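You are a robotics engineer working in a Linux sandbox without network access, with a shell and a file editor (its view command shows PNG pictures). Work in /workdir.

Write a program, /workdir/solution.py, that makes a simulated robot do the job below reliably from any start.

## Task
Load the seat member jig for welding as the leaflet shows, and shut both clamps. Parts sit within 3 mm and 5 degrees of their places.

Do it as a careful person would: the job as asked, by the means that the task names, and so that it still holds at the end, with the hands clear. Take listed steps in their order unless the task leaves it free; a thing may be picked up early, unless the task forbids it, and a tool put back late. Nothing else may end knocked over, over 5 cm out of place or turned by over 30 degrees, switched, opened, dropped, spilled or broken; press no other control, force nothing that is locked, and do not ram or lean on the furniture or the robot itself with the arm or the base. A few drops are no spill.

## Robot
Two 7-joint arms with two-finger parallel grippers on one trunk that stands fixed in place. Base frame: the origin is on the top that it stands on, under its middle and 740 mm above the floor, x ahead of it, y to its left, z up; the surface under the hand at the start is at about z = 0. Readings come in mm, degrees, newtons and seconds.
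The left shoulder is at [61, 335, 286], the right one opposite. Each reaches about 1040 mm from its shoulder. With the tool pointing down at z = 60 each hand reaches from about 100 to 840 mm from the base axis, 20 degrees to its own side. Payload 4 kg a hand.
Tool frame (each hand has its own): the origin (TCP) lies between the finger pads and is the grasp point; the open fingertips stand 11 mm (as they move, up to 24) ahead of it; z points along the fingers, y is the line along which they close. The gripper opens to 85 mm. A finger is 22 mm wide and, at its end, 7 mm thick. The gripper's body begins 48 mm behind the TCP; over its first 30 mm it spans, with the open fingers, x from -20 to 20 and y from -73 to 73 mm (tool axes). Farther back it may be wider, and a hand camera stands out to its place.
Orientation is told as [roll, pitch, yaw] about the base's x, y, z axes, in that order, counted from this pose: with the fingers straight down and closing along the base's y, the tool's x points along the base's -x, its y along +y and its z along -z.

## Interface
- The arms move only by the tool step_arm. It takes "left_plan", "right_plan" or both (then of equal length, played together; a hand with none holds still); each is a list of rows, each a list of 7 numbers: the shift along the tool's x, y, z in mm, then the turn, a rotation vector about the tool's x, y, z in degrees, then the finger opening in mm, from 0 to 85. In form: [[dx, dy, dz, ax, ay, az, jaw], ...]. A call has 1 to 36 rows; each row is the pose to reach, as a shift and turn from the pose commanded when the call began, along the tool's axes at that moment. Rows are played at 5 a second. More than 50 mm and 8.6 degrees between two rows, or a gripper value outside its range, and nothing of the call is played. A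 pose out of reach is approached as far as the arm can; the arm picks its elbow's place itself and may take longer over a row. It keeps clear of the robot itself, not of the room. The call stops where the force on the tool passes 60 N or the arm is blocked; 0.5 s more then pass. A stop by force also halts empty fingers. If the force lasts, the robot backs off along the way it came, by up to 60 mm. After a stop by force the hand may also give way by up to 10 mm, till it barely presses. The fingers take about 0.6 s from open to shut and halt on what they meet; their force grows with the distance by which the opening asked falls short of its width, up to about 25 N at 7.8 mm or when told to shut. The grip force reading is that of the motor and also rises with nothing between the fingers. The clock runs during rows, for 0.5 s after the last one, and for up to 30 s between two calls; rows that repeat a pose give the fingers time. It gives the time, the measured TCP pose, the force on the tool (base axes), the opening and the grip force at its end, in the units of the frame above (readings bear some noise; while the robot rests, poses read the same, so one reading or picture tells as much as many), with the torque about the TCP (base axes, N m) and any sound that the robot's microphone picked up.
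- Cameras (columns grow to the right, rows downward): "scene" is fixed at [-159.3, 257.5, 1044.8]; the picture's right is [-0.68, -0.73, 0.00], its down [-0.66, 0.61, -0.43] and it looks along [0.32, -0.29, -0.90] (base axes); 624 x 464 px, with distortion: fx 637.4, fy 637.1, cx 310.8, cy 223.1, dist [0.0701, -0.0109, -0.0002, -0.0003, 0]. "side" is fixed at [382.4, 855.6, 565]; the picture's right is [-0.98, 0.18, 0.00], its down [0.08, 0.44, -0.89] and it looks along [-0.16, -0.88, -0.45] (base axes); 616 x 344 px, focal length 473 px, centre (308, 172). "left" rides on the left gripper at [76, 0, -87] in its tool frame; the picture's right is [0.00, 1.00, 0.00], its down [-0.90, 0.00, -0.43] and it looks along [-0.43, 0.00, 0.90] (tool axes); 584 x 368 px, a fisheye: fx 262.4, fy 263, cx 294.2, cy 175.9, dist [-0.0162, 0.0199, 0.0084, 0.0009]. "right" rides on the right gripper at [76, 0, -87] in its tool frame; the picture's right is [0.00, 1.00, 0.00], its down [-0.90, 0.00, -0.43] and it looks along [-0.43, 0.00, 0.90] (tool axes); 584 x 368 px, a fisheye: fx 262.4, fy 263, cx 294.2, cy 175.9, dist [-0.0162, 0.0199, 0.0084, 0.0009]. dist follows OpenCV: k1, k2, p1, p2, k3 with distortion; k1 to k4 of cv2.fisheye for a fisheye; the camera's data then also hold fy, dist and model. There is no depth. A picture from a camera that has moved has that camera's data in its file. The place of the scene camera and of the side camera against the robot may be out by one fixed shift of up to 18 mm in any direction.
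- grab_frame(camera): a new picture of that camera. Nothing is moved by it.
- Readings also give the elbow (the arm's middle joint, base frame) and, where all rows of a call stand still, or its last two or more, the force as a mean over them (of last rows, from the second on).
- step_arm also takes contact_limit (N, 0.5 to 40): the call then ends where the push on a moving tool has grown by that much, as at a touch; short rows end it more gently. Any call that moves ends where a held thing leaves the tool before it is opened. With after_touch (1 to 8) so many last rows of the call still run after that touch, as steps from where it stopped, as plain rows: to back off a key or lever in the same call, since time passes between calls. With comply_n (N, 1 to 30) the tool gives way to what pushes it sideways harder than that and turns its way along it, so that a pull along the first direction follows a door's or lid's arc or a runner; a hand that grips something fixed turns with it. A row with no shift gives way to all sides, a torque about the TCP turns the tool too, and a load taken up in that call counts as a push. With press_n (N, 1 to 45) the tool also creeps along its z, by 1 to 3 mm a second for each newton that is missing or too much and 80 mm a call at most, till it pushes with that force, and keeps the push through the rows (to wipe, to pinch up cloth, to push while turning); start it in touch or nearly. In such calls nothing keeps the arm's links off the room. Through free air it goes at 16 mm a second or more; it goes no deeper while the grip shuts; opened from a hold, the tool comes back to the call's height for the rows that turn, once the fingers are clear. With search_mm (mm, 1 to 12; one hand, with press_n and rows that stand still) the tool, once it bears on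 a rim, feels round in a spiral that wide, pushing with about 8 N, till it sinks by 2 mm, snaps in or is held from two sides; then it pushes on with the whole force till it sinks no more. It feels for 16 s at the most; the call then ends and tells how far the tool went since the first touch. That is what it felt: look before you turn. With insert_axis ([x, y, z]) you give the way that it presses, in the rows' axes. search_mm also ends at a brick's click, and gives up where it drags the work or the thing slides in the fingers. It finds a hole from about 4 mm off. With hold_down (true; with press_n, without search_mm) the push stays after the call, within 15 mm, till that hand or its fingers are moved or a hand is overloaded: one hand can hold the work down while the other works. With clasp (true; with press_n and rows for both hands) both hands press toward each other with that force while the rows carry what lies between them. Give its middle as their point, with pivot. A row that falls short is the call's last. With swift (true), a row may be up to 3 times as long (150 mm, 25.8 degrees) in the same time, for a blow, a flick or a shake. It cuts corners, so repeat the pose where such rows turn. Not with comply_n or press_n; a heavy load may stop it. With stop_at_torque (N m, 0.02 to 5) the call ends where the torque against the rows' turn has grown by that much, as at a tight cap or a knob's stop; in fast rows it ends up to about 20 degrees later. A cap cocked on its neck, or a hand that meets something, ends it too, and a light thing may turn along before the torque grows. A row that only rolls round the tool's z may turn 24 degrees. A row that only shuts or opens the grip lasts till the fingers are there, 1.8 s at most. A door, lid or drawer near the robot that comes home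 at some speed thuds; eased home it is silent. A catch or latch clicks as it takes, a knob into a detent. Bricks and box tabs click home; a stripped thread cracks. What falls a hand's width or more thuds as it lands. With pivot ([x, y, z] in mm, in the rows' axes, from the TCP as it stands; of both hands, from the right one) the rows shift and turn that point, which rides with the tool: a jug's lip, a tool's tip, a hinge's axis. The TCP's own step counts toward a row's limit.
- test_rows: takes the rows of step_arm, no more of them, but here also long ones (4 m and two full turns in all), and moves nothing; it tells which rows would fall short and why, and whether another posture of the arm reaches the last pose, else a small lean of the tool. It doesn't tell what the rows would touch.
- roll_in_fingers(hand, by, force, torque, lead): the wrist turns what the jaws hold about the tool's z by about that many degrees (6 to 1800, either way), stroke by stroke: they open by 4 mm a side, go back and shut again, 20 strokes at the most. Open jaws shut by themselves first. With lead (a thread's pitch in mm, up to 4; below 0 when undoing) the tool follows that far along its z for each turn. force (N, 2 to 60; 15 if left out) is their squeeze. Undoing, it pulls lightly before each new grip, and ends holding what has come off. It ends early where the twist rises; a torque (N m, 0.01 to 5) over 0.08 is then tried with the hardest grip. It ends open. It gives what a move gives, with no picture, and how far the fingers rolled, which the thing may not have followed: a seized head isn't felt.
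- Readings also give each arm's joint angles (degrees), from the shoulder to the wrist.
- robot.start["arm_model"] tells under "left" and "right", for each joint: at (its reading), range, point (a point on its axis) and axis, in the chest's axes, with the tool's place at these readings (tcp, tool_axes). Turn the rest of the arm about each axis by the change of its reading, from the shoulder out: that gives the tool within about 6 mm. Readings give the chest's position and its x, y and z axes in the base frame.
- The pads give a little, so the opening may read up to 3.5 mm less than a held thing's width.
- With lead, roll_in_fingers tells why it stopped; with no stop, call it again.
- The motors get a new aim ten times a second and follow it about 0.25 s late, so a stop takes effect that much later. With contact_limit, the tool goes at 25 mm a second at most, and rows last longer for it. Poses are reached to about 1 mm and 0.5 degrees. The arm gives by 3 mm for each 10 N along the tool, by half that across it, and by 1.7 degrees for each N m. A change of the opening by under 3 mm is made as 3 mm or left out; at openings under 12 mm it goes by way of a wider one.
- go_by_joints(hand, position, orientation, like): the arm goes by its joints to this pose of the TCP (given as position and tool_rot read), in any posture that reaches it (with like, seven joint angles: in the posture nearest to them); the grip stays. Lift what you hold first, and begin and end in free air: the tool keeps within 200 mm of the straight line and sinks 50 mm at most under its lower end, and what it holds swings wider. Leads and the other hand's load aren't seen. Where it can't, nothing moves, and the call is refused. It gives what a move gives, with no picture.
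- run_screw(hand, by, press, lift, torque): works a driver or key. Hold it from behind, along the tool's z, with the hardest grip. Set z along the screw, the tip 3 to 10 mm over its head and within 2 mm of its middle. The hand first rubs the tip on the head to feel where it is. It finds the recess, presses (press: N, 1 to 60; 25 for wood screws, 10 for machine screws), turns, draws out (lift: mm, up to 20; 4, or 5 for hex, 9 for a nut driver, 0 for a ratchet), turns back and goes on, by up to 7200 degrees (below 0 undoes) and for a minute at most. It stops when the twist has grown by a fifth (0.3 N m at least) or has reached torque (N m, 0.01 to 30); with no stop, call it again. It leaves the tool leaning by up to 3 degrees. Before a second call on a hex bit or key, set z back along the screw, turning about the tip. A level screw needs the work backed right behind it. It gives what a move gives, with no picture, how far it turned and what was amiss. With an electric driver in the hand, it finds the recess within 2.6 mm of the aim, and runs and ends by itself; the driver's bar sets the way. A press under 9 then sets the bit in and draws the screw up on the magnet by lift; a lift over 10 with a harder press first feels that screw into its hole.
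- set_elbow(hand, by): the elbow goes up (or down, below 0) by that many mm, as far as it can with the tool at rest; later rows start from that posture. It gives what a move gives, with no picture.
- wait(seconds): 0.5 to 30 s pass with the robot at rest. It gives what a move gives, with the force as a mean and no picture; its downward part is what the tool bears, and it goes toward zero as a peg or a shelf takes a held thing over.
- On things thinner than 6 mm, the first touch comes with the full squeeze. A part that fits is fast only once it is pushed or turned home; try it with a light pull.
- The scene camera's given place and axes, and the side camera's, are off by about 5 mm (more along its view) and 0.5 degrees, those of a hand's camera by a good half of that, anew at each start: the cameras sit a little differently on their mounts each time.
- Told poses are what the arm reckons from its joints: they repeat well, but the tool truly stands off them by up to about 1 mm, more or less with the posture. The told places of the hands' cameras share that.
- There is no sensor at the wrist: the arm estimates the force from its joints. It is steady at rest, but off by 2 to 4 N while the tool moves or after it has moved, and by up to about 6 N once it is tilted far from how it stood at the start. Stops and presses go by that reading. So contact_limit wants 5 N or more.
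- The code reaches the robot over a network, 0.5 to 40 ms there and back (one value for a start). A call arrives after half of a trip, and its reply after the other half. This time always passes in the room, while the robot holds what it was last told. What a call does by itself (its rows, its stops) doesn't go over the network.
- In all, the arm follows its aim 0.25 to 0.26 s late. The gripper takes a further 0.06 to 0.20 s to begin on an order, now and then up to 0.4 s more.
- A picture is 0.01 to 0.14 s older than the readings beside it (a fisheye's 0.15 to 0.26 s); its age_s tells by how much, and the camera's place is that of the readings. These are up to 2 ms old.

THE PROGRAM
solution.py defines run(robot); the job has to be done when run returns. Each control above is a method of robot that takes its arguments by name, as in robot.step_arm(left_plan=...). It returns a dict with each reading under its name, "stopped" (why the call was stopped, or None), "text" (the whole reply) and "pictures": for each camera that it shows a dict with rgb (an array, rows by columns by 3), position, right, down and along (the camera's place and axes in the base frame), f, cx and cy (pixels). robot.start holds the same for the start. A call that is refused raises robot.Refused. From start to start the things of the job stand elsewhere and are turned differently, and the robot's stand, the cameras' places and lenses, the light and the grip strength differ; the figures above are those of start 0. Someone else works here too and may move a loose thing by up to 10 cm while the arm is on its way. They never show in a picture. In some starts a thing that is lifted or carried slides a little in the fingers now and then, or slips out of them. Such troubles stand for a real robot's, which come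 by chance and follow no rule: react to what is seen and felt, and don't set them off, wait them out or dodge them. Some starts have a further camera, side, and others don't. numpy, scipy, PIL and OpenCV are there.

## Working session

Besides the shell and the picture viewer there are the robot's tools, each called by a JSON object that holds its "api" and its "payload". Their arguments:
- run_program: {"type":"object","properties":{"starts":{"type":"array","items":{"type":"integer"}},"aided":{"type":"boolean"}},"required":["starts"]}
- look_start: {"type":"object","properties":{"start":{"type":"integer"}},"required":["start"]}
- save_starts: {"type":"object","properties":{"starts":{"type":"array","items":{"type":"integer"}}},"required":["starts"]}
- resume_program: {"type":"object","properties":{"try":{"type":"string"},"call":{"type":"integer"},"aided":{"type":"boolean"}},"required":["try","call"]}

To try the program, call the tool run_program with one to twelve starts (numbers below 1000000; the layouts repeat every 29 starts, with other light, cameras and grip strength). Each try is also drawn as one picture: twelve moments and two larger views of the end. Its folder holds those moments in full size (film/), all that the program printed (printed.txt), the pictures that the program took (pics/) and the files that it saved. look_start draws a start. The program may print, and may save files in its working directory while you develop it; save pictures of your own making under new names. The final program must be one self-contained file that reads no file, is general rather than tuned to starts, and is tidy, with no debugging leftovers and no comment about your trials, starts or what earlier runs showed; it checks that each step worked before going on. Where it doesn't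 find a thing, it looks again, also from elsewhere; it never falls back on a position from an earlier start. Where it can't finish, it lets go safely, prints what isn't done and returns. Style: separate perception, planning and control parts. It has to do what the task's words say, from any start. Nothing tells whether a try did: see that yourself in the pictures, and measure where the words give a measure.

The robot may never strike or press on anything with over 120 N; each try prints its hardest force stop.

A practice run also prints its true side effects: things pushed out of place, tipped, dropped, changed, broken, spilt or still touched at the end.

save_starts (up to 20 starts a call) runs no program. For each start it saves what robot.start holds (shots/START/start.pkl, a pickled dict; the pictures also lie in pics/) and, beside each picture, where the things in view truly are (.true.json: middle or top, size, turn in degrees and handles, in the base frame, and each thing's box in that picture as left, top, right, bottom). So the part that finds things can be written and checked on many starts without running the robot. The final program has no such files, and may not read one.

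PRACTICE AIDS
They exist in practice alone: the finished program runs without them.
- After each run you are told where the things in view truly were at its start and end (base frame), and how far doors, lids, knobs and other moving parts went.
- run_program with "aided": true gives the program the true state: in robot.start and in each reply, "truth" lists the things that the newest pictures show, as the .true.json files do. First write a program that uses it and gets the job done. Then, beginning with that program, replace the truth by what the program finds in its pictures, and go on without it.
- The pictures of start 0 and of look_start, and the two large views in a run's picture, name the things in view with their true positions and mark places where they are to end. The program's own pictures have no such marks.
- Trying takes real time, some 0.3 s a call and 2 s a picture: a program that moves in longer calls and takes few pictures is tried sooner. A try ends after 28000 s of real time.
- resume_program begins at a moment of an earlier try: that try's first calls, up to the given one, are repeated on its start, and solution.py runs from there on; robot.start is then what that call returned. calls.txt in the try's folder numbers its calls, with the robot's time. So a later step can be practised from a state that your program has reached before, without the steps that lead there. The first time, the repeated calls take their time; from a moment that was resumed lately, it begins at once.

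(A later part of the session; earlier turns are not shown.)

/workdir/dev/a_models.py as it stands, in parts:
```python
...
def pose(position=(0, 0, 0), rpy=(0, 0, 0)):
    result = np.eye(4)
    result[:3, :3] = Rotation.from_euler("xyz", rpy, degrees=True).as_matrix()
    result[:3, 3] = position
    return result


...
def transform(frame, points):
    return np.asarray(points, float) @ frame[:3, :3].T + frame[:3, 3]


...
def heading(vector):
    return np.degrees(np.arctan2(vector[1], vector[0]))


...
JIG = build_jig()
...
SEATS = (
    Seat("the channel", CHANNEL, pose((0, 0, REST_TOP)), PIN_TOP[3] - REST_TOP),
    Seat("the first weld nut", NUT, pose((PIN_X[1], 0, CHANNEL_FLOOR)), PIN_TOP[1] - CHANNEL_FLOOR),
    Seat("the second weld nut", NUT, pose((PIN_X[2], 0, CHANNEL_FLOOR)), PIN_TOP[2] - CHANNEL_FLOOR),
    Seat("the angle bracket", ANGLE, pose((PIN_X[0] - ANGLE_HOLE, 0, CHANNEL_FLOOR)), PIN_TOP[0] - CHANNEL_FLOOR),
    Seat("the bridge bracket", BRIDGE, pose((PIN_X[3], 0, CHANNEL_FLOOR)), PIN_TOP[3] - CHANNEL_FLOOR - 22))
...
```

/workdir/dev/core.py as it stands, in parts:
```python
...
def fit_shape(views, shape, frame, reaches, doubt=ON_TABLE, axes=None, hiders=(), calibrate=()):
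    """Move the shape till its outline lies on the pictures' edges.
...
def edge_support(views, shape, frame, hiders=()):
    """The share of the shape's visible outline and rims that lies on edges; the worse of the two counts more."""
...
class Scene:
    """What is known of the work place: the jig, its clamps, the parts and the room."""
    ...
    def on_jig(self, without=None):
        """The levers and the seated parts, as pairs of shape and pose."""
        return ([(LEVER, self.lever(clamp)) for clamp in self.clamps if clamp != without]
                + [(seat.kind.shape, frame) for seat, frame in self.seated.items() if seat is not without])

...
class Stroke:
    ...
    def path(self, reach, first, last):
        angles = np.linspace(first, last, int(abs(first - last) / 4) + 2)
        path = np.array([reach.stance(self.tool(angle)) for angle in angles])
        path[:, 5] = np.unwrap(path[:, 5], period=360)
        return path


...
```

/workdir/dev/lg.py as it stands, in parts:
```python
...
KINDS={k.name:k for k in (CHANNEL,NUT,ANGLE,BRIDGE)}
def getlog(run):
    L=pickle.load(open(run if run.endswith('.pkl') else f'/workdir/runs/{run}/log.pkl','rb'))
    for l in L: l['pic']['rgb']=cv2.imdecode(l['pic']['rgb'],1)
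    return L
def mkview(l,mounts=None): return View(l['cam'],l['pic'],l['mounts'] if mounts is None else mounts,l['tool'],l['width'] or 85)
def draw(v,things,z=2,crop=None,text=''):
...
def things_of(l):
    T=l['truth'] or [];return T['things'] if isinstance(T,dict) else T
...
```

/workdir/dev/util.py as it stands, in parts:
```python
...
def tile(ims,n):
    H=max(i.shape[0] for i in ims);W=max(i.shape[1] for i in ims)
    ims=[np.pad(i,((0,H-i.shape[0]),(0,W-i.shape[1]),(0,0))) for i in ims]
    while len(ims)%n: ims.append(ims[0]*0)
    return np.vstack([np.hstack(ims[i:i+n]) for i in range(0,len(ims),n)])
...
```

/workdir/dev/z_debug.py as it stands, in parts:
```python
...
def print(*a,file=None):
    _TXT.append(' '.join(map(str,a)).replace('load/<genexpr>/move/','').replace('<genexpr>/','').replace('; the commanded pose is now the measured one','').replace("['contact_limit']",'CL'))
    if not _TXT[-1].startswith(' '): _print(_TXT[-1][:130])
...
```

```bash
cd /workdir && for s in 2 15 17 18; do echo "== $s"; grep -n -i "bridge" runs/013_start$s/debug.txt | head -3; awk '/confirm bridge/{f=1} f' runs/013_start$s/debug.txt | grep -v "pull/\|lever\|swing" | cut -c1-210 | head -42; done
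```

```text
== 2
30:  #28 confirm bridge bracket [-1.5  2.4  0.  -0.  -0.   0.6] 0.68
32:  #29 gripped bridge bracket [-0.7  1.9  0.  -0.   0.   0. ] true-est [ 1.5 -4.   0.7] tilt 0
33:  #30 held bridge bracket change [-0.4  0.  -0.5  0.1  0.4 -0.1] support 0.75 true-est [ 3.4 -2.2 -0.3] tilt 0
  #28 confirm bridge bracket [-1.5  2.4  0.  -0.  -0.   0.6] 0.68
  t=204 take/line_to/_pl left CL [672.2 599.5  28.2] [  0.3 -42.1 111.6] F [-0.5 -1.8  1.8] w 70.6 
  #29 gripped bridge bracket [-0.7  1.9  0.  -0.   0.   0. ] true-est [ 1.5 -4.   0.7] tilt 0
  #30 held bridge bracket change [-0.4  0.  -0.5  0.1  0.4 -0.1] support 0.75 true-est [ 3.4 -2.2 -0.3] tilt 0
  t=221 deliver/line_to/_pl left CL [493.  458.4  92. ] [ -0.5 -42.4 135.2] F [-1.4 -1.2  1.2] w 48.0 
  t=222 deliver/line_to/_pl left CL [492.9 458.3  88.5] [ -0.4 -42.4 135.2] F [-1.  -1.   3.5] w 48.0 stopped in row 6 (left hand): the force on the tool changed by as much as was asked; the commanded pose now 
  #31 held bridge bracket change [ 0.5  0.  -0.1  0.  -0.5  0.2] support 0.73 true-est [ 2.6 -2.1  0. ] tilt 1
  t=227 deliver/line_to/_pl left CL [492.1 458.7  92.3] [  0.1 -42.1 134.8] F [-0.3 -1.5  0.4] w 48.0 
  t=230 deliver/line_to/_pl left CL [491.1 460.   72.1] [ -0.1 -41.8 135.1] F [-2.5 -0.8  1.8] w 48.0 stopped in row 11 (left hand): the force on the tool changed by as much as was asked; the commanded pose now
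  #32 seated bridge bracket [-0.2 -1.7 -0.2 -2.   1.1  1.2] 0.32 TRUE true-est [ 1.5 -1.8  7. ] tilt 17
 Traceback (most recent call last):
  File "solution.py", line 1955, in run
    try: _run(robot)
         ~~~~^^^^^^^
  File "solution.py", line 1866, in run
    job.shut(clamp)
    ~~~~~~~~^^^^^^^
  File "solution.py", line 1857, in shut
    raise Setback(f"the {clamp} clamp couldn't be shut")
<run_path>.Setback: the yellow clamp couldn't be shut

<run_path>.Setback: the yellow clamp couldn't be shut
cpu 29
== 15
33:  #31 confirm bridge bracket [ 0.5 -0.7 -0.  -0.  -0.  -0. ] 0.88
35:  #32 gripped bridge bracket [ 0.3 -0.4 -0.  -0.  -0.   0. ] true-est [-0.  -0.7  0.7] tilt 0
36:  #33 held bridge bracket change [ 0.2 -0.1 -0.2  0.1  0.  -0.2] support 0.87 true-est [ 0.8 -0.9  0.4] tilt 0
  #31 confirm bridge bracket [ 0.5 -0.7 -0.  -0.  -0.  -0. ] 0.88
  t=217 take/line_to/_pl left CL [697.2 512.   26.5] [ 0.1  0.1 68.2] F [-0.9 -0.5  0.7] w 70.8 
  #32 gripped bridge bracket [ 0.3 -0.4 -0.  -0.  -0.   0. ] true-est [-0.  -0.7  0.7] tilt 0
  #33 held bridge bracket change [ 0.2 -0.1 -0.2  0.1  0.  -0.2] support 0.87 true-est [ 0.8 -0.9  0.4] tilt 0
  t=234 deliver/line_to/_pl left CL [486.5 464.1  90.3] [ -0.2   0.  134.7] F [-0.7  0.9 -2.9] w 48.0 
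  t=236 deliver/line_to/_pl left CL [486.8 464.2  78.3] [  0.    0.2 134.5] F [-1.2  0.   0.3] w 48.0 stopped in row 8 (left hand): the force on the tool changed by as much as was asked; the commanded pose now 
  #34 held bridge bracket change [-0.   0.2 -0.1 -0.2  0.3 -0.1] support 0.88 true-est [0.4 0.1 0.3] tilt 0
  t=240 deliver/line_to/_pl left CL [486.4 464.   90.5] [ -0.3  -0.3 134.5] F [-2.1 -0.2 -1.5] w 48.0 
  t=242 deliver/line_to/_pl left CL [487.  464.3  78.3] [ -0.5   0.  134.4] F [-2.4  1.1 -1.5] w 48.0 stopped in row 9 (left hand): the force on the tool changed by as much as was asked; the commanded pose now 
  #35 held bridge bracket change [ 0.3 -0.3 -0.1 -0.1 -0.1 -0.1] support 0.87 true-est [ 1.  -0.7  0.4] tilt 0
  t=247 deliver/line_to/_pl left CL [486.2 464.1  90.5] [  0.1   0.  134.4] F [ 0.1 -0.4 -0.9] w 48.0 
  t=249 deliver/line_to/_pl left CL [486.7 464.5  78.1] [  0.    0.1 134.4] F [-1.4 -1.2 -2.9] w 48.0 stopped in row 8 (left hand): the force on the tool changed by as much as was asked; the commanded pose now 
the bridge bracket doesn't go down to its place
  #36 held bridge bracket change [-0.4 -0.  -0.2  0.1  0.   0.3] support 0.7 true-est [ 0.5 -0.6  0.4] tilt 0
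  t=259 load/recover/set_down/deliver/line_to/_pl left CL [619.7 342.2  31.1] [  0.   -0.1 119.6] F [-0.9  1.2 -0.4] w 48.0 
  t=261 load/recover/set_down/deliver/line_to/_pl left CL [620.2 342.   26.5] [  0.1  -0.3 119.6] F [-0.8  0.2  1.8] w 48.0 
  #38 loose: [('bridg', (0, 0, 0), [80.0, -182.0], 0.66)]
  #39 confirm bridge bracket [-0.2  1.   0.  -0.  -0.   0.3] 0.85
  t=288 take/line_to/_pl left CL [619.4 341.9  26.9] [  0.    0.  120.1] F [-1.8  0.9  1.4] w 70.4 
  #40 gripped bridge bracket [-0.8  0.6  0.  -0.   0.  -0.2] true-est [ 0.4 -1.3  0.7] tilt 0
  #41 held bridge bracket change [ 0.6 -0.2  0.   0.1 -0.6 -0.1] support 0.77 true-est [ 1.4 -0.9 -0.1] tilt 0
  t=302 deliver/line_to/_pl left CL [486.8 463.9  91.2] [  0.2   0.5 135.2] F [-0.9 -0.2 -2.5] w 48.0 
  t=304 deliver/line_to/_pl left CL [486.6 464.4  77.7] [  0.2   0.5 135.2] F [-0.4  0.6 -0.9] w 48.0 stopped in row 8 (left hand): the force on the tool changed by as much as was asked; the commanded pose now 
  #42 held bridge bracket change [ 0.   0.2 -0.1 -0.1  1.  -0. ] support 0.9 true-est [ 0.3 -0.6  0.8] tilt 1
  t=309 deliver/line_to/_pl left CL [486.6 464.7  92.1] [ -0.3  -0.5 135.2] F [-0.3  0.7 -2.4] w 48.0 
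  t=312 deliver/line_to/_pl left CL [486.4 464.8  65.6] [ -0.1  -0.5 135.3] F [-0.4 -1.   1.9] w 48.0 
  #43 seated bridge bracket [ 0.3  1.1 -1.3  0.8 -1.8 -0.3] 0.6 TRUE true-est [-0.2 -0.2  0.1] tilt 0
  #50 seated channel [-0.4 -0.9  1.4 -1.3 -0.1  0. ] 0.43 TRUE true-est [-0.2 -0.3  0.2] tilt 0
  #50 seated weld nut [ 0.5 -0.3  0.3 -0.3  0.3  1.9] 0.64 TRUE true-est [ 0.2  0.1 -0.2] tilt 0
  #50 seated weld nut [ 0.3 -0.4  0.2 -0.2  0.1  0.9] 0.69 TRUE true-est [ 0.4  0.3 -0.2] tilt 0
  #50 seated angle bracket [-0.2 -0.3  1.  -0.5  2.2 -0.4] 0.74 TRUE true-est [0.2 0.  0.5] tilt 0
  #50 seated bridge bracket [ 0.4 -0.4 -0.4  0.3 -0.7  0. ] 0.68 TRUE true-est [-0.1 -0.2  0.1] tilt 0
cpu 32
== 17
30:  #28 confirm bridge bracket [ 0.2 -0.6 -0.  -0.  -0.  -0.3] 0.88
32:  #29 gripped bridge bracket NONE true-est [ 17.8 -95.7   0.8] tilt 0
33:the fingers didn't get hold of the bridge bracket
  #28 confirm bridge bracket [ 0.2 -0.6 -0.  -0.  -0.  -0.3] 0.88
  t=201 take/line_to/_pl left CL [696.1 602.3  26.4] [ 0.2  0.  69.7] F [-0.3  0.5  0.2] w 70.4 
  #29 gripped bridge bracket NONE true-est [ 17.8 -95.7   0.8] tilt 0
the fingers didn't get hold of the bridge bracket
  #31 loose: [('bridg', (0, 0, 0), [263.0, -132.0], 0.72)]
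  #32 confirm bridge bracket [-0.2 -0.7 -0.   0.  -0.   0.3] 0.84
  t=225 take/line_to/_pl left CL [713.5 506.8  26.1] [ 0.1  0.2 69.9] F [-0.6 -0.5  0.1] w 70.0 
  #33 gripped bridge bracket [ 0.6 -0.4 -0.  -0.  -0.  -0.2] true-est [-0.4 -1.1  0.8] tilt 0
  #34 held bridge bracket change [ 0.1  0.2 -0.2 -0.  -0.2  0.1] support 0.89 true-est [ 1.5 -0.7  0.5] tilt 0
  t=242 deliver/line_to/_pl left CL [486.1 463.8  88.9] [ -0.1   0.2 135.2] F [-0.9 -0.4 -1.5] w 48.0 
  t=245 deliver/line_to/_pl left CL [486.4 464.8  77.3] [  0.    0.7 135.1] F [-1.6 -0.2 -0.4] w 48.0 stopped in row 9 (left hand): the force on the tool changed by as much as was asked; the commanded pose now 
  #35 held bridge bracket change [-0.3  0.1 -0.2 -0.1  0.9 -0.2] support 0.9 true-est [ 1. -1.  0.] tilt 1
  t=249 deliver/line_to/_pl left CL [486.6 463.2  90. ] [  0.1  -0.8 135.2] F [-0.7  0.  -1.7] w 48.0 
  t=252 deliver/line_to/_pl left CL [486.4 464.3  77.3] [  0.   -0.4 135.1] F [-1.9  0.5 -0.8] w 48.0 stopped in row 9 (left hand): the force on the tool changed by as much as was asked; the commanded pose now 
  #36 held bridge bracket change [-0.1 -0.2 -0.  -0.1  0.6 -0.1] support 0.92 true-est [ 1.1 -0.6  0.1] tilt 0
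  t=256 deliver/line_to/_pl left CL [486.4 463.2  89.9] [ -0.3  -1.4 135.1] F [-0.7  0.1 -1.9] w 48.0 
  t=258 deliver/line_to/_pl left CL [485.7 463.9  76.7] [  0.   -1.1 135.1] F [-1.   0.9 -2.3] w 48.0 stopped in row 9 (left hand): the force on the tool changed by as much as was asked; the commanded pose now 
the bridge bracket doesn't go down to its place
  #37 held bridge bracket change [-0.1  0.2  0.1 -0.1 -0.8  0.1] support 0.73 true-est [ 1.1 -0.9  0.2] tilt 0
  t=268 load/recover/set_down/deliver/line_to/_pl left CL [619.5 342.2  31.2] [ -0.3  -0.4 119.8] F [-0.1 -1.2 -1.7] w 48.0 
  t=269 load/recover/set_down/deliver/line_to/_pl left CL [619.8 342.1  26.2] [ -0.1  -0.6 119.8] F [-0.4 -0.3  4.2] w 48.0 
  #39 loose: [('bridg', (0, 0, 0), [80.0, -182.0], 0.72)]
  #40 confirm bridge bracket [ 0.6 -0.8 -0.  -0.  -0.   0.2] 0.86
  t=292 take/line_to/_pl left CL [620.5 340.8  26.4] [  0.1   0.1 -60. ] F [-0.9  0.4 -0.2] w 70.4 
  #41 gripped bridge bracket [-0.  -0.2 -0.   0.   0.   0.3] true-est [-0.7  0.5  0.8] tilt 0
  #42 held bridge bracket change [-0.6  0.3 -0.   0.1  1.2 -0.1] support 0.78 true-est [-1.3  0.5 -0.1] tilt 0
  t=306 deliver/line_to/_pl left CL [484.9 464.5  90.8] [  0.2  -1.2 -44.9] F [-1.9 -0.7 -0.9] w 48.0 
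  t=308 deliver/line_to/_pl left CL [485.3 464.4  78. ] [  0.2  -1.1 -45. ] F [-0.4  1.2 -1.6] w 48.0 stopped in row 9 (left hand): the force on the tool changed by as much as was asked; the commanded pose now 
  #43 held bridge bracket change [ 0.2  0.2 -0.3  0.3  0.4  0.1] support 0.76 true-est [-0.6  0.4  0.7] tilt 1
  t=313 deliver/line_to/_pl left CL [484.1 464.7  90.6] [  0.5  -1.4 -45.5] F [-0.4  0.1 -1.3] w 48.0 
  t=315 deliver/line_to/_pl left CL [485.1 464.5  77.3] [  0.6  -1.5 -45.5] F [ 0.   1.4 -1.6] w 48.0 stopped in row 9 (left hand): the force on the tool changed by as much as was asked; the commanded pose now 
  #44 held bridge bracket change [-0.2 -0.4  0.2  0.2  0.3  0.2] support 0.76 true-est [-0.6  0.8  0.9] tilt 2
  t=319 deliver/line_to/_pl left CL [484.  465.   89.9] [  0.5  -2.1 -45. ] F [-0.9  0.3 -1.9] w 48.0 
  t=322 deliver/line_to/_pl left CL [484.9 465.2  76.9] [  0.4  -1.8 -44.9] F [-0.7  0.7 -1.9] w 48.0 stopped in row 9 (left hand): the force on the tool changed by as much as was asked; the commanded pose now 
the bridge bracket doesn't go down to its place
  #45 held bridge bracket change [-1.   0.3 -1.  -0.2  1.6 -0.2] support 0.66 true-est [-1.1  0.4 -0.4] tilt 3
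  t=332 load/recover/set_down/deliver/line_to/_pl left CL [617.3 343.7  31. ] [  0.5  -3.2 -59.9] F [-0.3 -0.4 -1.2] w 48.0 
  t=334 load/recover/set_down/deliver/line_to/_pl left CL [618.4 343.7  26.5] [  0.4  -3.5 -59.9] F [-1.1  0.3  2.5] w 48.0 
  #47 loose: [('bridg', (0, 0, 0), [80.0, -180.0], 0.68)]
  #48 confirm bridge bracket [-0.2  0.9 -0.  -0.  -0.  -0.1] 0.8
  t=359 take/line_to/_pl left CL [618.3 343.6  26.6] [  0.1  -0.1 120.4] F [-0.4  0.9 -0.6] w 70.4 
  #49 gripped bridge bracket [-0.5  1.1 -0.  -0.   0.  -0.3] true-est [ 1.  -1.7  0.8] tilt 0
== 18
30:  #28 confirm bridge bracket [ 0.7  1.4  0.   0.  -0.   0. ] 0.79
32:  #29 gripped bridge bracket [-0.5  1.   0.  -0.   0.  -0. ] true-est [ 2.9 -1.   0.8] tilt 0
33:  #30 held bridge bracket change [ 0.7 -0.1  0.3  0.   0.  -0.1] support 0.77 true-est [ 2.  -0.1  0.3] tilt 1
  #28 confirm bridge bracket [ 0.7  1.4  0.   0.  -0.   0. ] 0.79
  t=204 take/line_to/_pl left CL [765.5 418.6  26.4] [ -0.3   0.  143. ] F [ 0.5 -0.1  0.1] w 70.8 
  #29 gripped bridge bracket [-0.5  1.   0.  -0.   0.  -0. ] true-est [ 2.9 -1.   0.8] tilt 0
  #30 held bridge bracket change [ 0.7 -0.1  0.3  0.   0.  -0.1] support 0.77 true-est [ 2.  -0.1  0.3] tilt 1
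  t=219 deliver/line_to/_pl left CL [485.5 463.9  90.2] [ -0.1   0.5 134.8] F [ 0.7  2.7 -2.1] w 47.9 
  t=222 deliver/line_to/_pl left CL [485.6 464.   74.3] [  0.    0.8 134.6] F [-0.1  0.2 -1.1] w 47.9 stopped in row 10 (left hand): the force on the tool changed by as much as was asked; the commanded pose now
  #31 held bridge bracket change [-2.5 -0.1 -0.8 -0.1  7.7 -0. ] support 0.88 true-est [ 1.4 -0.5  0.4] tilt 7
  t=226 deliver/line_to/_pl left CL [485.8 461.5  89.7] [ -0.4  -7.7 135.2] F [ 0.4 -0.3 -2. ] w 47.9 
  t=229 deliver/line_to/_pl left CL [486.6 462.2  77.4] [ -0.3  -7.5 135.2] F [ 0.4  0.3 -1.1] w 47.9 stopped in row 9 (left hand): the force on the tool changed by as much as was asked; the commanded pose now 
  #32 held bridge bracket change [ 0.  -0.1 -0.2 -0.1  0.6  0.1] support 0.89 true-est [ 2.2 -0.   0.2] tilt 1
  t=233 deliver/line_to/_pl left CL [486.5 461.3  89.4] [ -0.6  -7.9 135.2] F [-1.1 -1.4 -1.4] w 47.9 
  t=235 deliver/line_to/_pl left CL [486.5 461.9  77.4] [ -0.4  -7.7 135.1] F [-1.1 -0.5 -2.1] w 47.9 stopped in row 9 (left hand): the force on the tool changed by as much as was asked; the commanded pose now 
the bridge bracket doesn't go down to its place
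  #33 held bridge bracket change [-0.   0.3  0.2 -0.  -1.2 -0. ] support 0.73 true-est [ 1.9 -0.7 -0.1] tilt 0
  t=245 load/recover/set_down/deliver/line_to/_pl left CL [619.  339.3  30.4] [ -0.4  -6.9 120.1] F [0.8 0.8 0. ] w 47.9 
  t=247 load/recover/set_down/deliver/line_to/_pl left CL [619.2 339.3  26.1] [ -0.1  -7.1 120.1] F [-0.9  0.6  4.3] w 47.9 
  #35 loose: [('bridg', (0, 0, 0), [79.0, -181.0], 0.65)]
  #36 confirm bridge bracket [ 0.   1.2  0.  -0.   0.  -0.1] 0.83
  t=274 take/line_to/_pl left CL [616.1 341.   26.7] [  0.2   0.1 119.6] F [0.5 1.5 1. ] w 70.3 
  #37 gripped bridge bracket [-0.9  0.8 -0.  -0.   0.  -0.4] true-est [ 1.9 -1.4  0.8] tilt 0
  #38 held bridge bracket change [0.6 0.4 0.  0.  0.  0. ] support 0.87 true-est [ 1.5 -0.6  0.1] tilt 0
  t=288 deliver/line_to/_pl left CL [484.6 464.   90.4] [  0.    0.2 135.2] F [ 0.2  1.5 -2.8] w 47.9 
  t=290 deliver/line_to/_pl left CL [485.3 464.6  74.8] [  0.    0.4 135.2] F [1.5 1.  0.4] w 47.9 stopped in row 10 (left hand): the force on the tool changed by as much as was asked; the commanded pose now l
  #39 held bridge bracket change [-2.1 -0.1 -0.6 -0.5  5.8 -0.1] support 0.84 true-est [ 2.4  0.2 -0.2] tilt 6
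  t=295 deliver/line_to/_pl left CL [486.9 462.   89.5] [ -0.5  -6.  134.9] F [ 1.4  1.6 -1.7] w 47.9 
  t=298 deliver/line_to/_pl left CL [486.1 463.   64.4] [ -0.5  -6.1 134.9] F [0.7 3.6 1.5] w 47.9 
  #40 seated bridge bracket [ 0.2  2.3 -1.9  1.3 -1.5 -0.9] 0.74 TRUE true-est [1.7 0.6 0.1] tilt 0
  #47 seated channel [-0.7 -0.3  0.8 -1.1  0.2 -0.2] 0.49 TRUE true-est [ 1.3 -0.1  0.2] tilt 0
  #47 seated weld nut [ 0.3 -0.2 -0.   0.1  0.7  1.7] 0.73 TRUE true-est [ 1.8  0.3 -0.2] tilt 0
  #47 seated weld nut [ 0.1 -0.4 -0.5  0.2  0.4 -1.2] 0.76 TRUE true-est [ 0.9  0.5 -0.2] tilt 0
  #47 seated angle bracket [-0.8  0.6  1.5 -0.5  2.4  0.1] 0.64 TRUE true-est [0.9 0.1 0.5] tilt 0
  #47 seated bridge bracket [-0.7 -0.1 -0.4  0.3 -1.   0. ] 0.5 TRUE true-est [1.2 0.2 0.1] tilt 0
cpu 31
```

```bash
cd /workdir && cat > dev/t20.py <<'EOF'
from lg import *
import glob
rows=[]
for run in sorted(glob.glob('/workdir/runs/013_*')):
    name=run.split('/')[-1];L=getlog(name)
    for n,l in enumerate(L):
        if 'held1' not in l or 'set_down' in l['tag']: continue
        v=mkview(l);k=KINDS[l['kind']];f=l['tool']@l['held1'];T=things_of(l)
        if n==30 and '_start2' in name: print(T)
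        P=[t for t in T if k.name in t['name']];J=[t for t in T if 'jig' in t['name'] and 'clamp' not in t['name']]
        if not P: continue
        m=transform(f,k.shape.middle);t=min(P,key=lambda t:np.linalg.norm(m-t['centre']));e=np.array(t['centre'])-m
        if np.linalg.norm(e)>15: continue
        sc=Scene();sc.jig=l['jig'];sc.clamps=l['clamps'];sc.seated={st:l['seated'][st.name] for st in SEATS if st.name in l['seated']}
        hid=sc.on_jig()+[(k.shape,f)]
        j=fit_shape([v],JIG,sc.jig,(5,3,2,2),np.array([3,3,1e-3,1e-3,1e-3,1e-3]),hiders=hid)
        R=pose(rpy=(0,0,heading(l['tool'][:3,1])-90))[:3,:3]*[-1,1,1]
        d=(j-sc.jig)[:3,3]
        print(name[4:],n,k.name[:5],l['cam'][0],'tilt',round(np.degrees(np.arccos(-l['tool'][2,2]))),'part true-est',e@R,'jig local-global',d@R,'sum',((e+d)@R)[:2],round(edge_support([v],JIG,j,hid),2))
EOF
cd dev && python t20.py
```

```text
start1 18 chann l tilt 0 part true-est [ 0.63 -0.03 -0.36] jig local-global [-0.    0.14 -0.  ] sum [0.62 0.11] 0.87
start1 22 weld  l tilt 6 part true-est [ 0.13  0.04 -0.88] jig local-global [-0.25  0.37 -0.  ] sum [-0.12  0.42] 0.76
start1 26 weld  l tilt 0 part true-est [ 0.46 -0.54  0.59] jig local-global [-0.27  0.36 -0.  ] sum [ 0.18 -0.17] 0.77
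start1 30 angle l tilt 6 part true-est [ 0.69  0.33 -0.2 ] jig local-global [-0.26  0.31 -0.  ] sum [0.43 0.65] 0.81
start1 34 bridg l tilt 0 part true-est [ 1.03 -0.34  0.29] jig local-global [-0.26  0.33 -0.  ] sum [ 0.77 -0.01] 0.8
start10 17 chann r tilt 24 part true-est [ 1.13 -1.13 -1.11] jig local-global [0. 0. 0.] sum [ 1.13 -1.13] 0.0
start10 21 weld  r tilt 0 part true-est [1.86 0.05 0.92] jig local-global [-0.29 -0.09  0.  ] sum [ 1.57 -0.04] 0.76
start10 33 weld  r tilt 6 part true-est [2.55 1.04 0.1 ] jig local-global [-0.37 -0.05  0.  ] sum [2.18 0.99] 0.77
start10 37 angle r tilt 0 part true-est [-0.49  0.27 -0.05] jig local-global [0.77 0.57 0.  ] sum [0.28 0.83] 0.32
start11 14 chann l tilt 0 part true-est [ 0.46  0.82 -0.03] jig local-global [ 0.01  0.44 -0.  ] sum [0.47 1.26] 0.78
start11 18 weld  l tilt 0 part true-est [ 1.29  0.1  -0.54] jig local-global [-0.72  0.22 -0.  ] sum [0.58 0.33] 0.74
start11 22 weld  l tilt 0 part true-est [ 1.48  0.25 -0.33] jig local-global [-0.57 -0.1  -0.  ] sum [0.91 0.15] 0.73
start11 26 angle l tilt 0 part true-est [0.29 0.24 0.72] jig local-global [-0.03  0.39 -0.  ] sum [0.26 0.63] 0.79
start11 30 bridg l tilt 1 part true-est [1.11 0.19 0.64] jig local-global [-0.48  0.22 -0.  ] sum [0.63 0.42] 0.75
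start12 20 chann r tilt 0 part true-est [-1.27  0.04  0.33] jig local-global [ 0.    0.22 -0.  ] sum [-1.27  0.26] 0.88
start12 24 weld  r tilt 0 part true-est [ 0.88 -1.39  1.16] jig local-global [-0.21  0.49 -0.  ] sum [ 0.67 -0.9 ] 0.77
start12 28 weld  r tilt 0 part true-est [ 1.28 -0.22  0.26] jig local-global [ 0.61  0.11 -0.  ] sum [ 1.89 -0.12] 0.81
start12 32 angle r tilt 0 part true-est [ 0.19 -1.29  0.48] jig local-global [ 0.1  0.3 -0. ] sum [ 0.29 -0.99] 0.81
start12 36 bridg l tilt 0 part true-est [0.64 1.38 0.1 ] jig local-global [ 0.   -1.85  0.  ] sum [ 0.65 -0.47] 0.8
start14 17 chann l tilt 0 part true-est [ 0.65 -0.34 -0.36] jig local-global [-0.01  0.91 -0.  ] sum [0.64 0.57] 0.54
start14 21 weld  r tilt 0 part true-est [0.9  0.73 0.58] jig local-global [ 0.45  0.05 -0.  ] sum [1.35 0.78] 0.73
start14 25 weld  r tilt 0 part true-est [ 0.96  0.06 -0.54] jig local-global [0.51 0.2  0.  ] sum [1.47 0.27] 0.77
start14 29 angle r tilt 12 part true-est [ 0.38 -1.17  0.66] jig local-global [ 0.44  0.2  -0.  ] sum [ 0.81 -0.97] 0.71
start14 43 bridg l tilt 12 part true-est [ 0.27 -1.21  1.23] jig local-global [ 0.06  1.3  -0.  ] sum [0.33 0.08] 0.78
start15 17 chann l tilt 0 part true-est [ 0.49 -0.57 -0.27] jig local-global [ 0.01 -0.86 -0.  ] sum [ 0.5  -1.43] 0.65
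start15 21 weld  l tilt 0 part true-est [ 0.34 -0.25  0.65] jig local-global [-0.29  0.51 -0.  ] sum [0.05 0.26] 0.76
start15 25 weld  l tilt 0 part true-est [ 0.41  0.14 -0.27] jig local-global [-0.57  0.28 -0.  ] sum [-0.17  0.43] 0.76
start15 29 angle l tilt 0 part true-est [ 0.38 -0.61  0.41] jig local-global [-0.14  0.17 -0.  ] sum [ 0.25 -0.44] 0.77
start15 33 bridg l tilt 0 part true-est [1.17 0.09 0.4 ] jig local-global [-0.54  0.17 -0.  ] sum [0.62 0.26] 0.76
start15 34 bridg l tilt 0 part true-est [ 0.24 -0.36  0.34] jig local-global [-0.55  0.26 -0.  ] sum [-0.31 -0.1 ] 0.8
start15 35 bridg l tilt 0 part true-est [ 1.22 -0.17  0.38] jig local-global [-0.25  0.23 -0.  ] sum [0.97 0.06] 0.79
start15 41 bridg l tilt 0 part true-est [ 1.66 -0.35 -0.14] jig local-global [-0.44  0.57  0.  ] sum [1.23 0.22] 0.8
start15 42 bridg l tilt 1 part true-est [0.62 0.17 0.78] jig local-global [-0.26  0.21 -0.  ] sum [0.37 0.38] 0.79
start16 17 chann r tilt 24 part true-est [ 0.11 -0.13 -0.44] jig local-global [0. 0. 0.] sum [ 0.11 -0.13] 0.0
start16 21 weld  r tilt 0 part true-est [-0.16 -0.06  0.2 ] jig local-global [ 0.16  0.05 -0.  ] sum [-0.   -0.01] 0.76
start16 25 weld  r tilt 18 part true-est [ 0.97  0.38 -0.14] jig local-global [-0.03  0.04 -0.  ] sum [0.93 0.42] 0.73
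start16 34 angle r tilt 0 part true-est [-0.25 -0.55 -1.04] jig local-global [-0.06 -0.26 -0.  ] sum [-0.31 -0.81] 0.78
start16 38 bridg l tilt 6 part true-est [-0.72 -0.08  0.08] jig local-global [ 0.72  0.12 -0.  ] sum [0.   0.04] 0.78
start16 39 bridg l tilt 7 part true-est [-1.07 -0.64 -0.16] jig local-global [ 0.64  0.05 -0.  ] sum [-0.43 -0.58] 0.76
start17 14 chann l tilt 0 part true-est [ 0.49 -0.41  0.21] jig local-global [ 0.01  2.31 -0.  ] sum [0.5 1.9] 0.49
start17 18 weld  l tilt 0 part true-est [ 1.51  0.5  -0.28] jig local-global [-0.47  0.55 -0.  ] sum [1.03 1.06] 0.74
start17 22 weld  l tilt 0 part true-est [ 1.02 -0.79  0.03] jig local-global [-0.63  0.18 -0.  ] sum [ 0.39 -0.61] 0.75
start17 26 angle l tilt 0 part true-est [ 1.2  -0.78 -0.06] jig local-global [-0.46  0.25 -0.  ] sum [ 0.74 -0.53] 0.77
start17 34 bridg l tilt 0 part true-est [ 1.49 -0.56  0.46] jig local-global [-0.31  0.2  -0.  ] sum [ 1.18 -0.36] 0.81
start17 35 bridg l tilt 0 part true-est [1.45 0.04 0.01] jig local-global [-0.66  0.36 -0.  ] sum [0.79 0.39] 0.8
start17 36 bridg l tilt 1 part true-est [ 1.21 -0.31  0.08] jig local-global [-0.74  0.44 -0.  ] sum [0.47 0.13] 0.78
start17 42 bridg l tilt 0 part true-est [ 1.27 -0.59 -0.07] jig local-global [-0.39  0.14 -0.  ] sum [ 0.88 -0.45] 0.73
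start17 43 bridg l tilt 1 part true-est [ 0.67 -0.15  0.73] jig local-global [-0.4   0.21 -0.  ] sum [0.27 0.07] 0.75
start17 44 bridg l tilt 1 part true-est [1.04 0.12 0.9 ] jig local-global [-0.5   0.03 -0.  ] sum [0.53 0.15] 0.76
start17 50 bridg l tilt 0 part true-est [ 1.19 -0.23  0.34] jig local-global [-0.51  0.1  -0.  ] sum [ 0.68 -0.13] 0.8
start17 51 bridg l tilt 0 part true-est [ 1.15 -0.52 -0.19] jig local-global [-0.48  0.18 -0.  ] sum [ 0.67 -0.34] 0.8
start17 52 bridg l tilt 1 part true-est [ 0.83 -0.38 -0.22] jig local-global [-0.46  0.12 -0.  ] sum [ 0.37 -0.26] 0.8
start18 14 chann l tilt 0 part true-est [1.68 0.16 0.44] jig local-global [ 0.    0.35 -0.  ] sum [1.68 0.51] 0.82
start18 18 weld  l tilt 0 part true-est [ 2.11 -0.77  1.35] jig local-global [-0.22 -0.21 -0.  ] sum [ 1.9  -0.98] 0.68
start18 22 weld  l tilt 12 part true-est [ 2.21 -0.78  0.98] jig local-global [-0.38 -0.18 -0.  ] sum [ 1.83 -0.96] 0.7
start18 26 angle l tilt 0 part true-est [ 1.23 -1.03 -0.71] jig local-global [-0.33 -0.34 -0.  ] sum [ 0.9  -1.36] 0.73
start18 30 bridg l tilt 1 part true-est [ 1.46 -1.35  0.32] jig local-global [-0.16 -0.33 -0.  ] sum [ 1.31 -1.68] 0.79
start18 31 bridg l tilt 0 part true-est [ 1.34 -0.66  0.44] jig local-global [-0.34 -0.45 -0.  ] sum [ 1.   -1.11] 0.79
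start18 32 bridg l tilt 8 part true-est [ 1.54 -1.53  0.25] jig local-global [-0.38 -0.28 -0.  ] sum [ 1.17 -1.81] 0.74
start18 38 bridg l tilt 0 part true-est [ 1.49 -0.69  0.05] jig local-global [-0.59 -0.33 -0.  ] sum [ 0.9  -1.02] 0.8
start18 39 bridg l tilt 0 part true-est [ 1.54 -1.79 -0.17] jig local-global [-0.68 -0.31 -0.  ] sum [ 0.86 -2.11] 0.79
start2 14 chann l tilt 0 part true-est [ 0.6  -1.49 -0.48] jig local-global [ 0.   -0.03 -0.  ] sum [ 0.6  -1.51] 0.96
start2 18 weld  l tilt 0 part true-est [-0.33 -0.56 -1.04] jig local-global [-0.72  0.15 -0.  ] sum [-1.05 -0.41] 0.78
start2 22 weld  l tilt 0 part true-est [ 0.27  0.38 -0.64] jig local-global [-0.79  0.18 -0.  ] sum [-0.52  0.56] 0.77
start2 26 angle l tilt 6 part true-est [ 0.46 -0.8   0.19] jig local-global [-0.4   0.02  0.  ] sum [ 0.06 -0.79] 0.79
[{'name': 'pressed channel', 'centre': [435.0, 414.0, 44.0], 'size': [260.0, 58.0, 16.0], 'yaw': 45.0, 'tilt': 0, 'foot_top_z': [36.0, 52.0]}, {'name': 'dark angle bracket', 'centre': [366.0, 344.0, 60.0], 'size': [58.0, 51.0, 42.0], 'yaw': 45.0, 'tilt': 0, 'foot_top_z': [39.0, 81.0]}, {'name': 'gold bridge bracket', 'centre': [490.0, 462.0, 88.0], 'size': [96.0, 51.0, 25.0], 'yaw': -135.0, 'tilt': 0, 'foot_top_z': [76.0, 101.0]}, {'name': 'large weld nut', 'centre': [436.0, 414.0, 43.0], 'size': [19.0, 19.0, 10.0], 'yaw': 45.0, 'tilt': 0, 'foot_top_z': [39.0, 48.0]}, {'name': 'large weld nut', 'centre': [410.0, 388.0, 43.0], 'size': [19.0, 19.0, 10.0], 'yaw': -45.0, 'tilt': 0, 'foot_top_z': [39.0, 48.0]}, {'name': 'yellow hold-down clamp', 'centre': [583.0, 561.0, 75.0], 'handles': [[605.0, 583.0, 60.0]], 'moves': 'turns', 'axis': [-0.71, 0.71, 0.0], 'pivot': [557.0, 535.0, 66.0], 'now': 95.0, 'shut_open': [0.0, 95.0]}, {'name': 'leaflet', 'centre': [320.0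, 582.0, 133.0], 'size': [420.0, 193.0, 265.0], 'yaw': 49.0, 'tilt': 0, 'foot_top_z': [0.0, 265.0]}, {'name': 'red hold-down clamp', 'centre': [287.0, 265.0, 74.0], 'handles': [[265.0, 244.0, 60.0]], 'moves': 'turns', 'axis': [0.71, -0.71, 0.0], 'pivot': [313.0, 292.0, 66.0], 'now': 95.0, 'shut_open': [0.0, 95.0]}]
start2 30 bridg l tilt 42 part true-est [ 3.9  -0.85 -0.28] jig local-global [-0.13  0.59 -0.  ] sum [ 3.77 -0.26] 0.73
start2 31 bridg l tilt 43 part true-est [ 3.32 -0.36  0.02] jig local-global [-0.05  0.77 -0.  ] sum [3.28 0.41] 0.69
start4 17 chann l tilt 6 part true-est [ 0.11 -0.22 -0.59] jig local-global [ 0.   0.8 -0. ] sum [0.11 0.59] 0.7
start4 21 weld  r tilt 0 part true-est [0.46 0.04 1.02] jig local-global [-0.17 -0.01 -0.  ] sum [0.29 0.03] 0.78
start4 25 weld  r tilt 0 part true-est [ 0.16 -0.41 -0.66] jig local-global [-0.13  0.13 -0.  ] sum [ 0.03 -0.28] 0.79
start4 29 angle r tilt 0 part true-est [ 1.09  0.32 -0.83] jig local-global [-0.63  0.59 -0.  ] sum [0.46 0.9 ] 0.78
start4 33 bridg r tilt 36 part true-est [3.48 0.59 0.87] jig local-global [-0.58  0.02 -0.  ] sum [2.89 0.62] 0.77
start7 14 chann l tilt 0 part true-est [0.41 0.55 0.53] jig local-global [ 0.   -1.34 -0.  ] sum [ 0.42 -0.79] 0.39
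start7 18 weld  l tilt 0 part true-est [-0.41  1.27 -0.67] jig local-global [-0.13 -0.23 -0.  ] sum [-0.55  1.04] 0.69
start7 22 weld  l tilt 0 part true-est [-0.7   0.23 -0.33] jig local-global [-0.01 -0.22 -0.  ] sum [-0.72  0.02] 0.7
start7 26 angle l tilt 0 part true-est [-1.   0.3  0.2] jig local-global [-0.19 -0.12 -0.  ] sum [-1.19  0.18] 0.79
start7 30 bridg l tilt 1 part true-est [0.42 0.07 0.73] jig local-global [ 0.11  0.22 -0.  ] sum [0.53 0.29] 0.76
```

```bash
cd /workdir && cat dev/t10.py; python dev/t10.py 013_start2:28,29,30,32 013_start4:32,33 ; grep -n "bridge" runs/013_start4/debug.txt | cut -c1-160
```

```text
import sys;sys.path.insert(0,'dev')
from lg import *
ims=[]
for a in sys.argv[1:]:
    run,ns=a.split(':');L=getlog(run)
    for n in map(int,ns.split(',')):
        l=L[n];v=mkview(l);f=l['tool']@l['held1'] if 'held1' in l else l['seen'];k=KINDS[l['kind']]
        c=transform(l['tool']@l['held0'] if 'held0' in l else f,k.shape.middle)
        ims.append(np.vstack([draw(v,[],4,(c,150,150),f'{run[4:]} #{n}'),draw(v,[(k.shape,f)],4,(c,150,150))]))
cv2.imwrite('pics/a.png',tile(ims,6))
34:  #31 confirm bridge bracket [ 3.4 -0.8  0.  -0.   0.  -0.7] 0.81
36:  #32 gripped bridge bracket [ 0.9 -0.   0.  -0.  -0.   0.2] true-est [ 2.3 -4.1  0.7] tilt 0
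37:  #33 held bridge bracket change [-0.2  0.3 -0.3  0.2  0.8  0.2] support 0.78 true-est [0.6 3.5 0.9] tilt 0
40:  #34 seated bridge bracket [-0.7 -0.2  0.6 -0.4  1.5  0.5] 0.84 TRUE true-est [0.4 0.5 0.1] tilt 0
64:  #38 seated bridge bracket [-0.5 -0.6  0.1 -0.4 -0.9 -0.2] 0.77 TRUE true-est [0.4 0.5 0.1] tilt 0
```

View /workdir/pics/a.png

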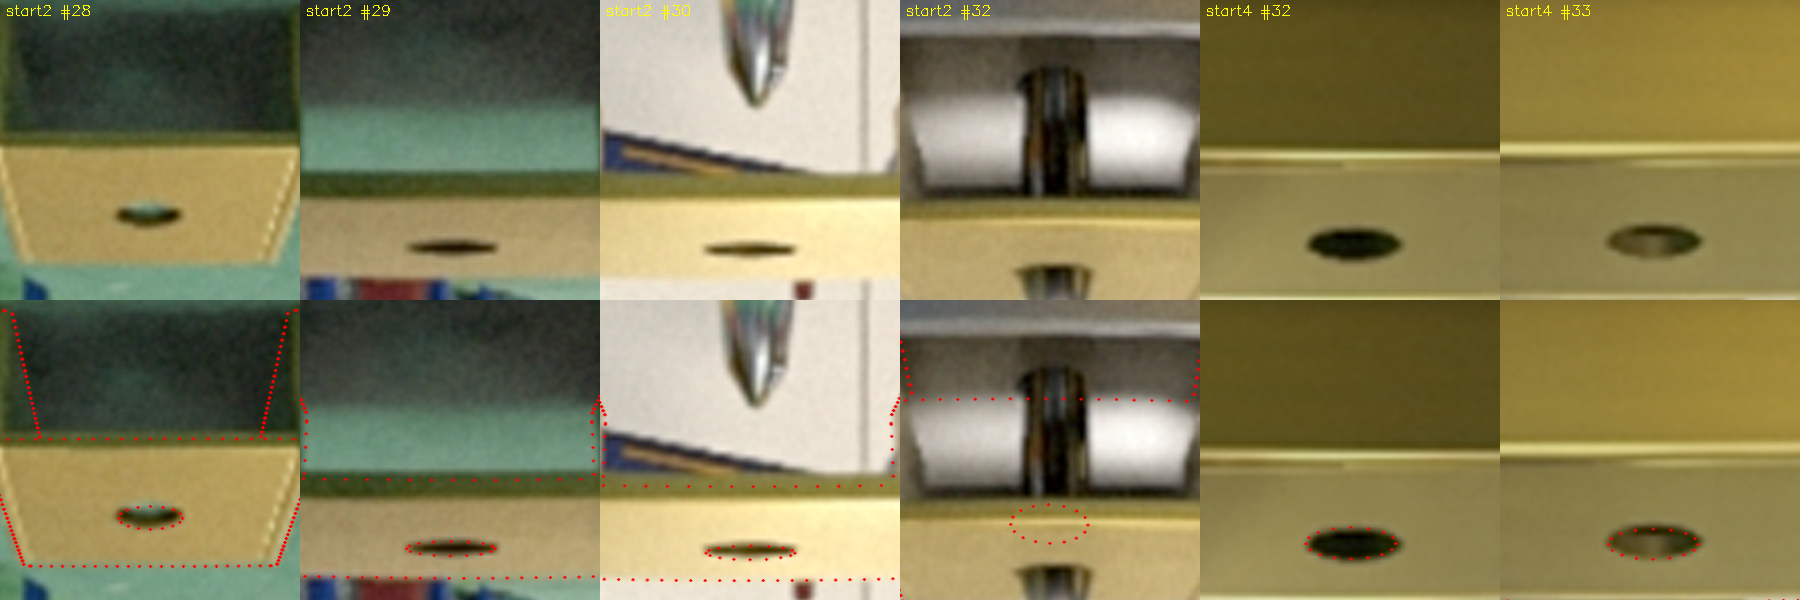

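```bash
cd /workdir && cat > dev/t21.py <<'EOF'
import sys;sys.path.insert(0,'dev')
from lg import *
ims=[]
for a in sys.argv[2:]:
    run,ns=a.split(':');L=getlog(run)
    for n in map(int,ns.split(',')):
        l=L[n];v=mkview(l);f=l['tool']@l['held1'] if 'held1' in l else l['seen'];k=KINDS[l['kind']]
        c=transform(f,k.shape.middle)
        ims.append(draw(v,[(k.shape,f)],float(sys.argv[1]),(c,450,300),f'{run[4:]} #{n}'))
cv2.imwrite('pics/a.png',tile(ims,2))
EOF
python dev/t21.py 3 013_start2:30 013_start4:33 013_start17:34 013_start18:30
```

```text
(no output)
```

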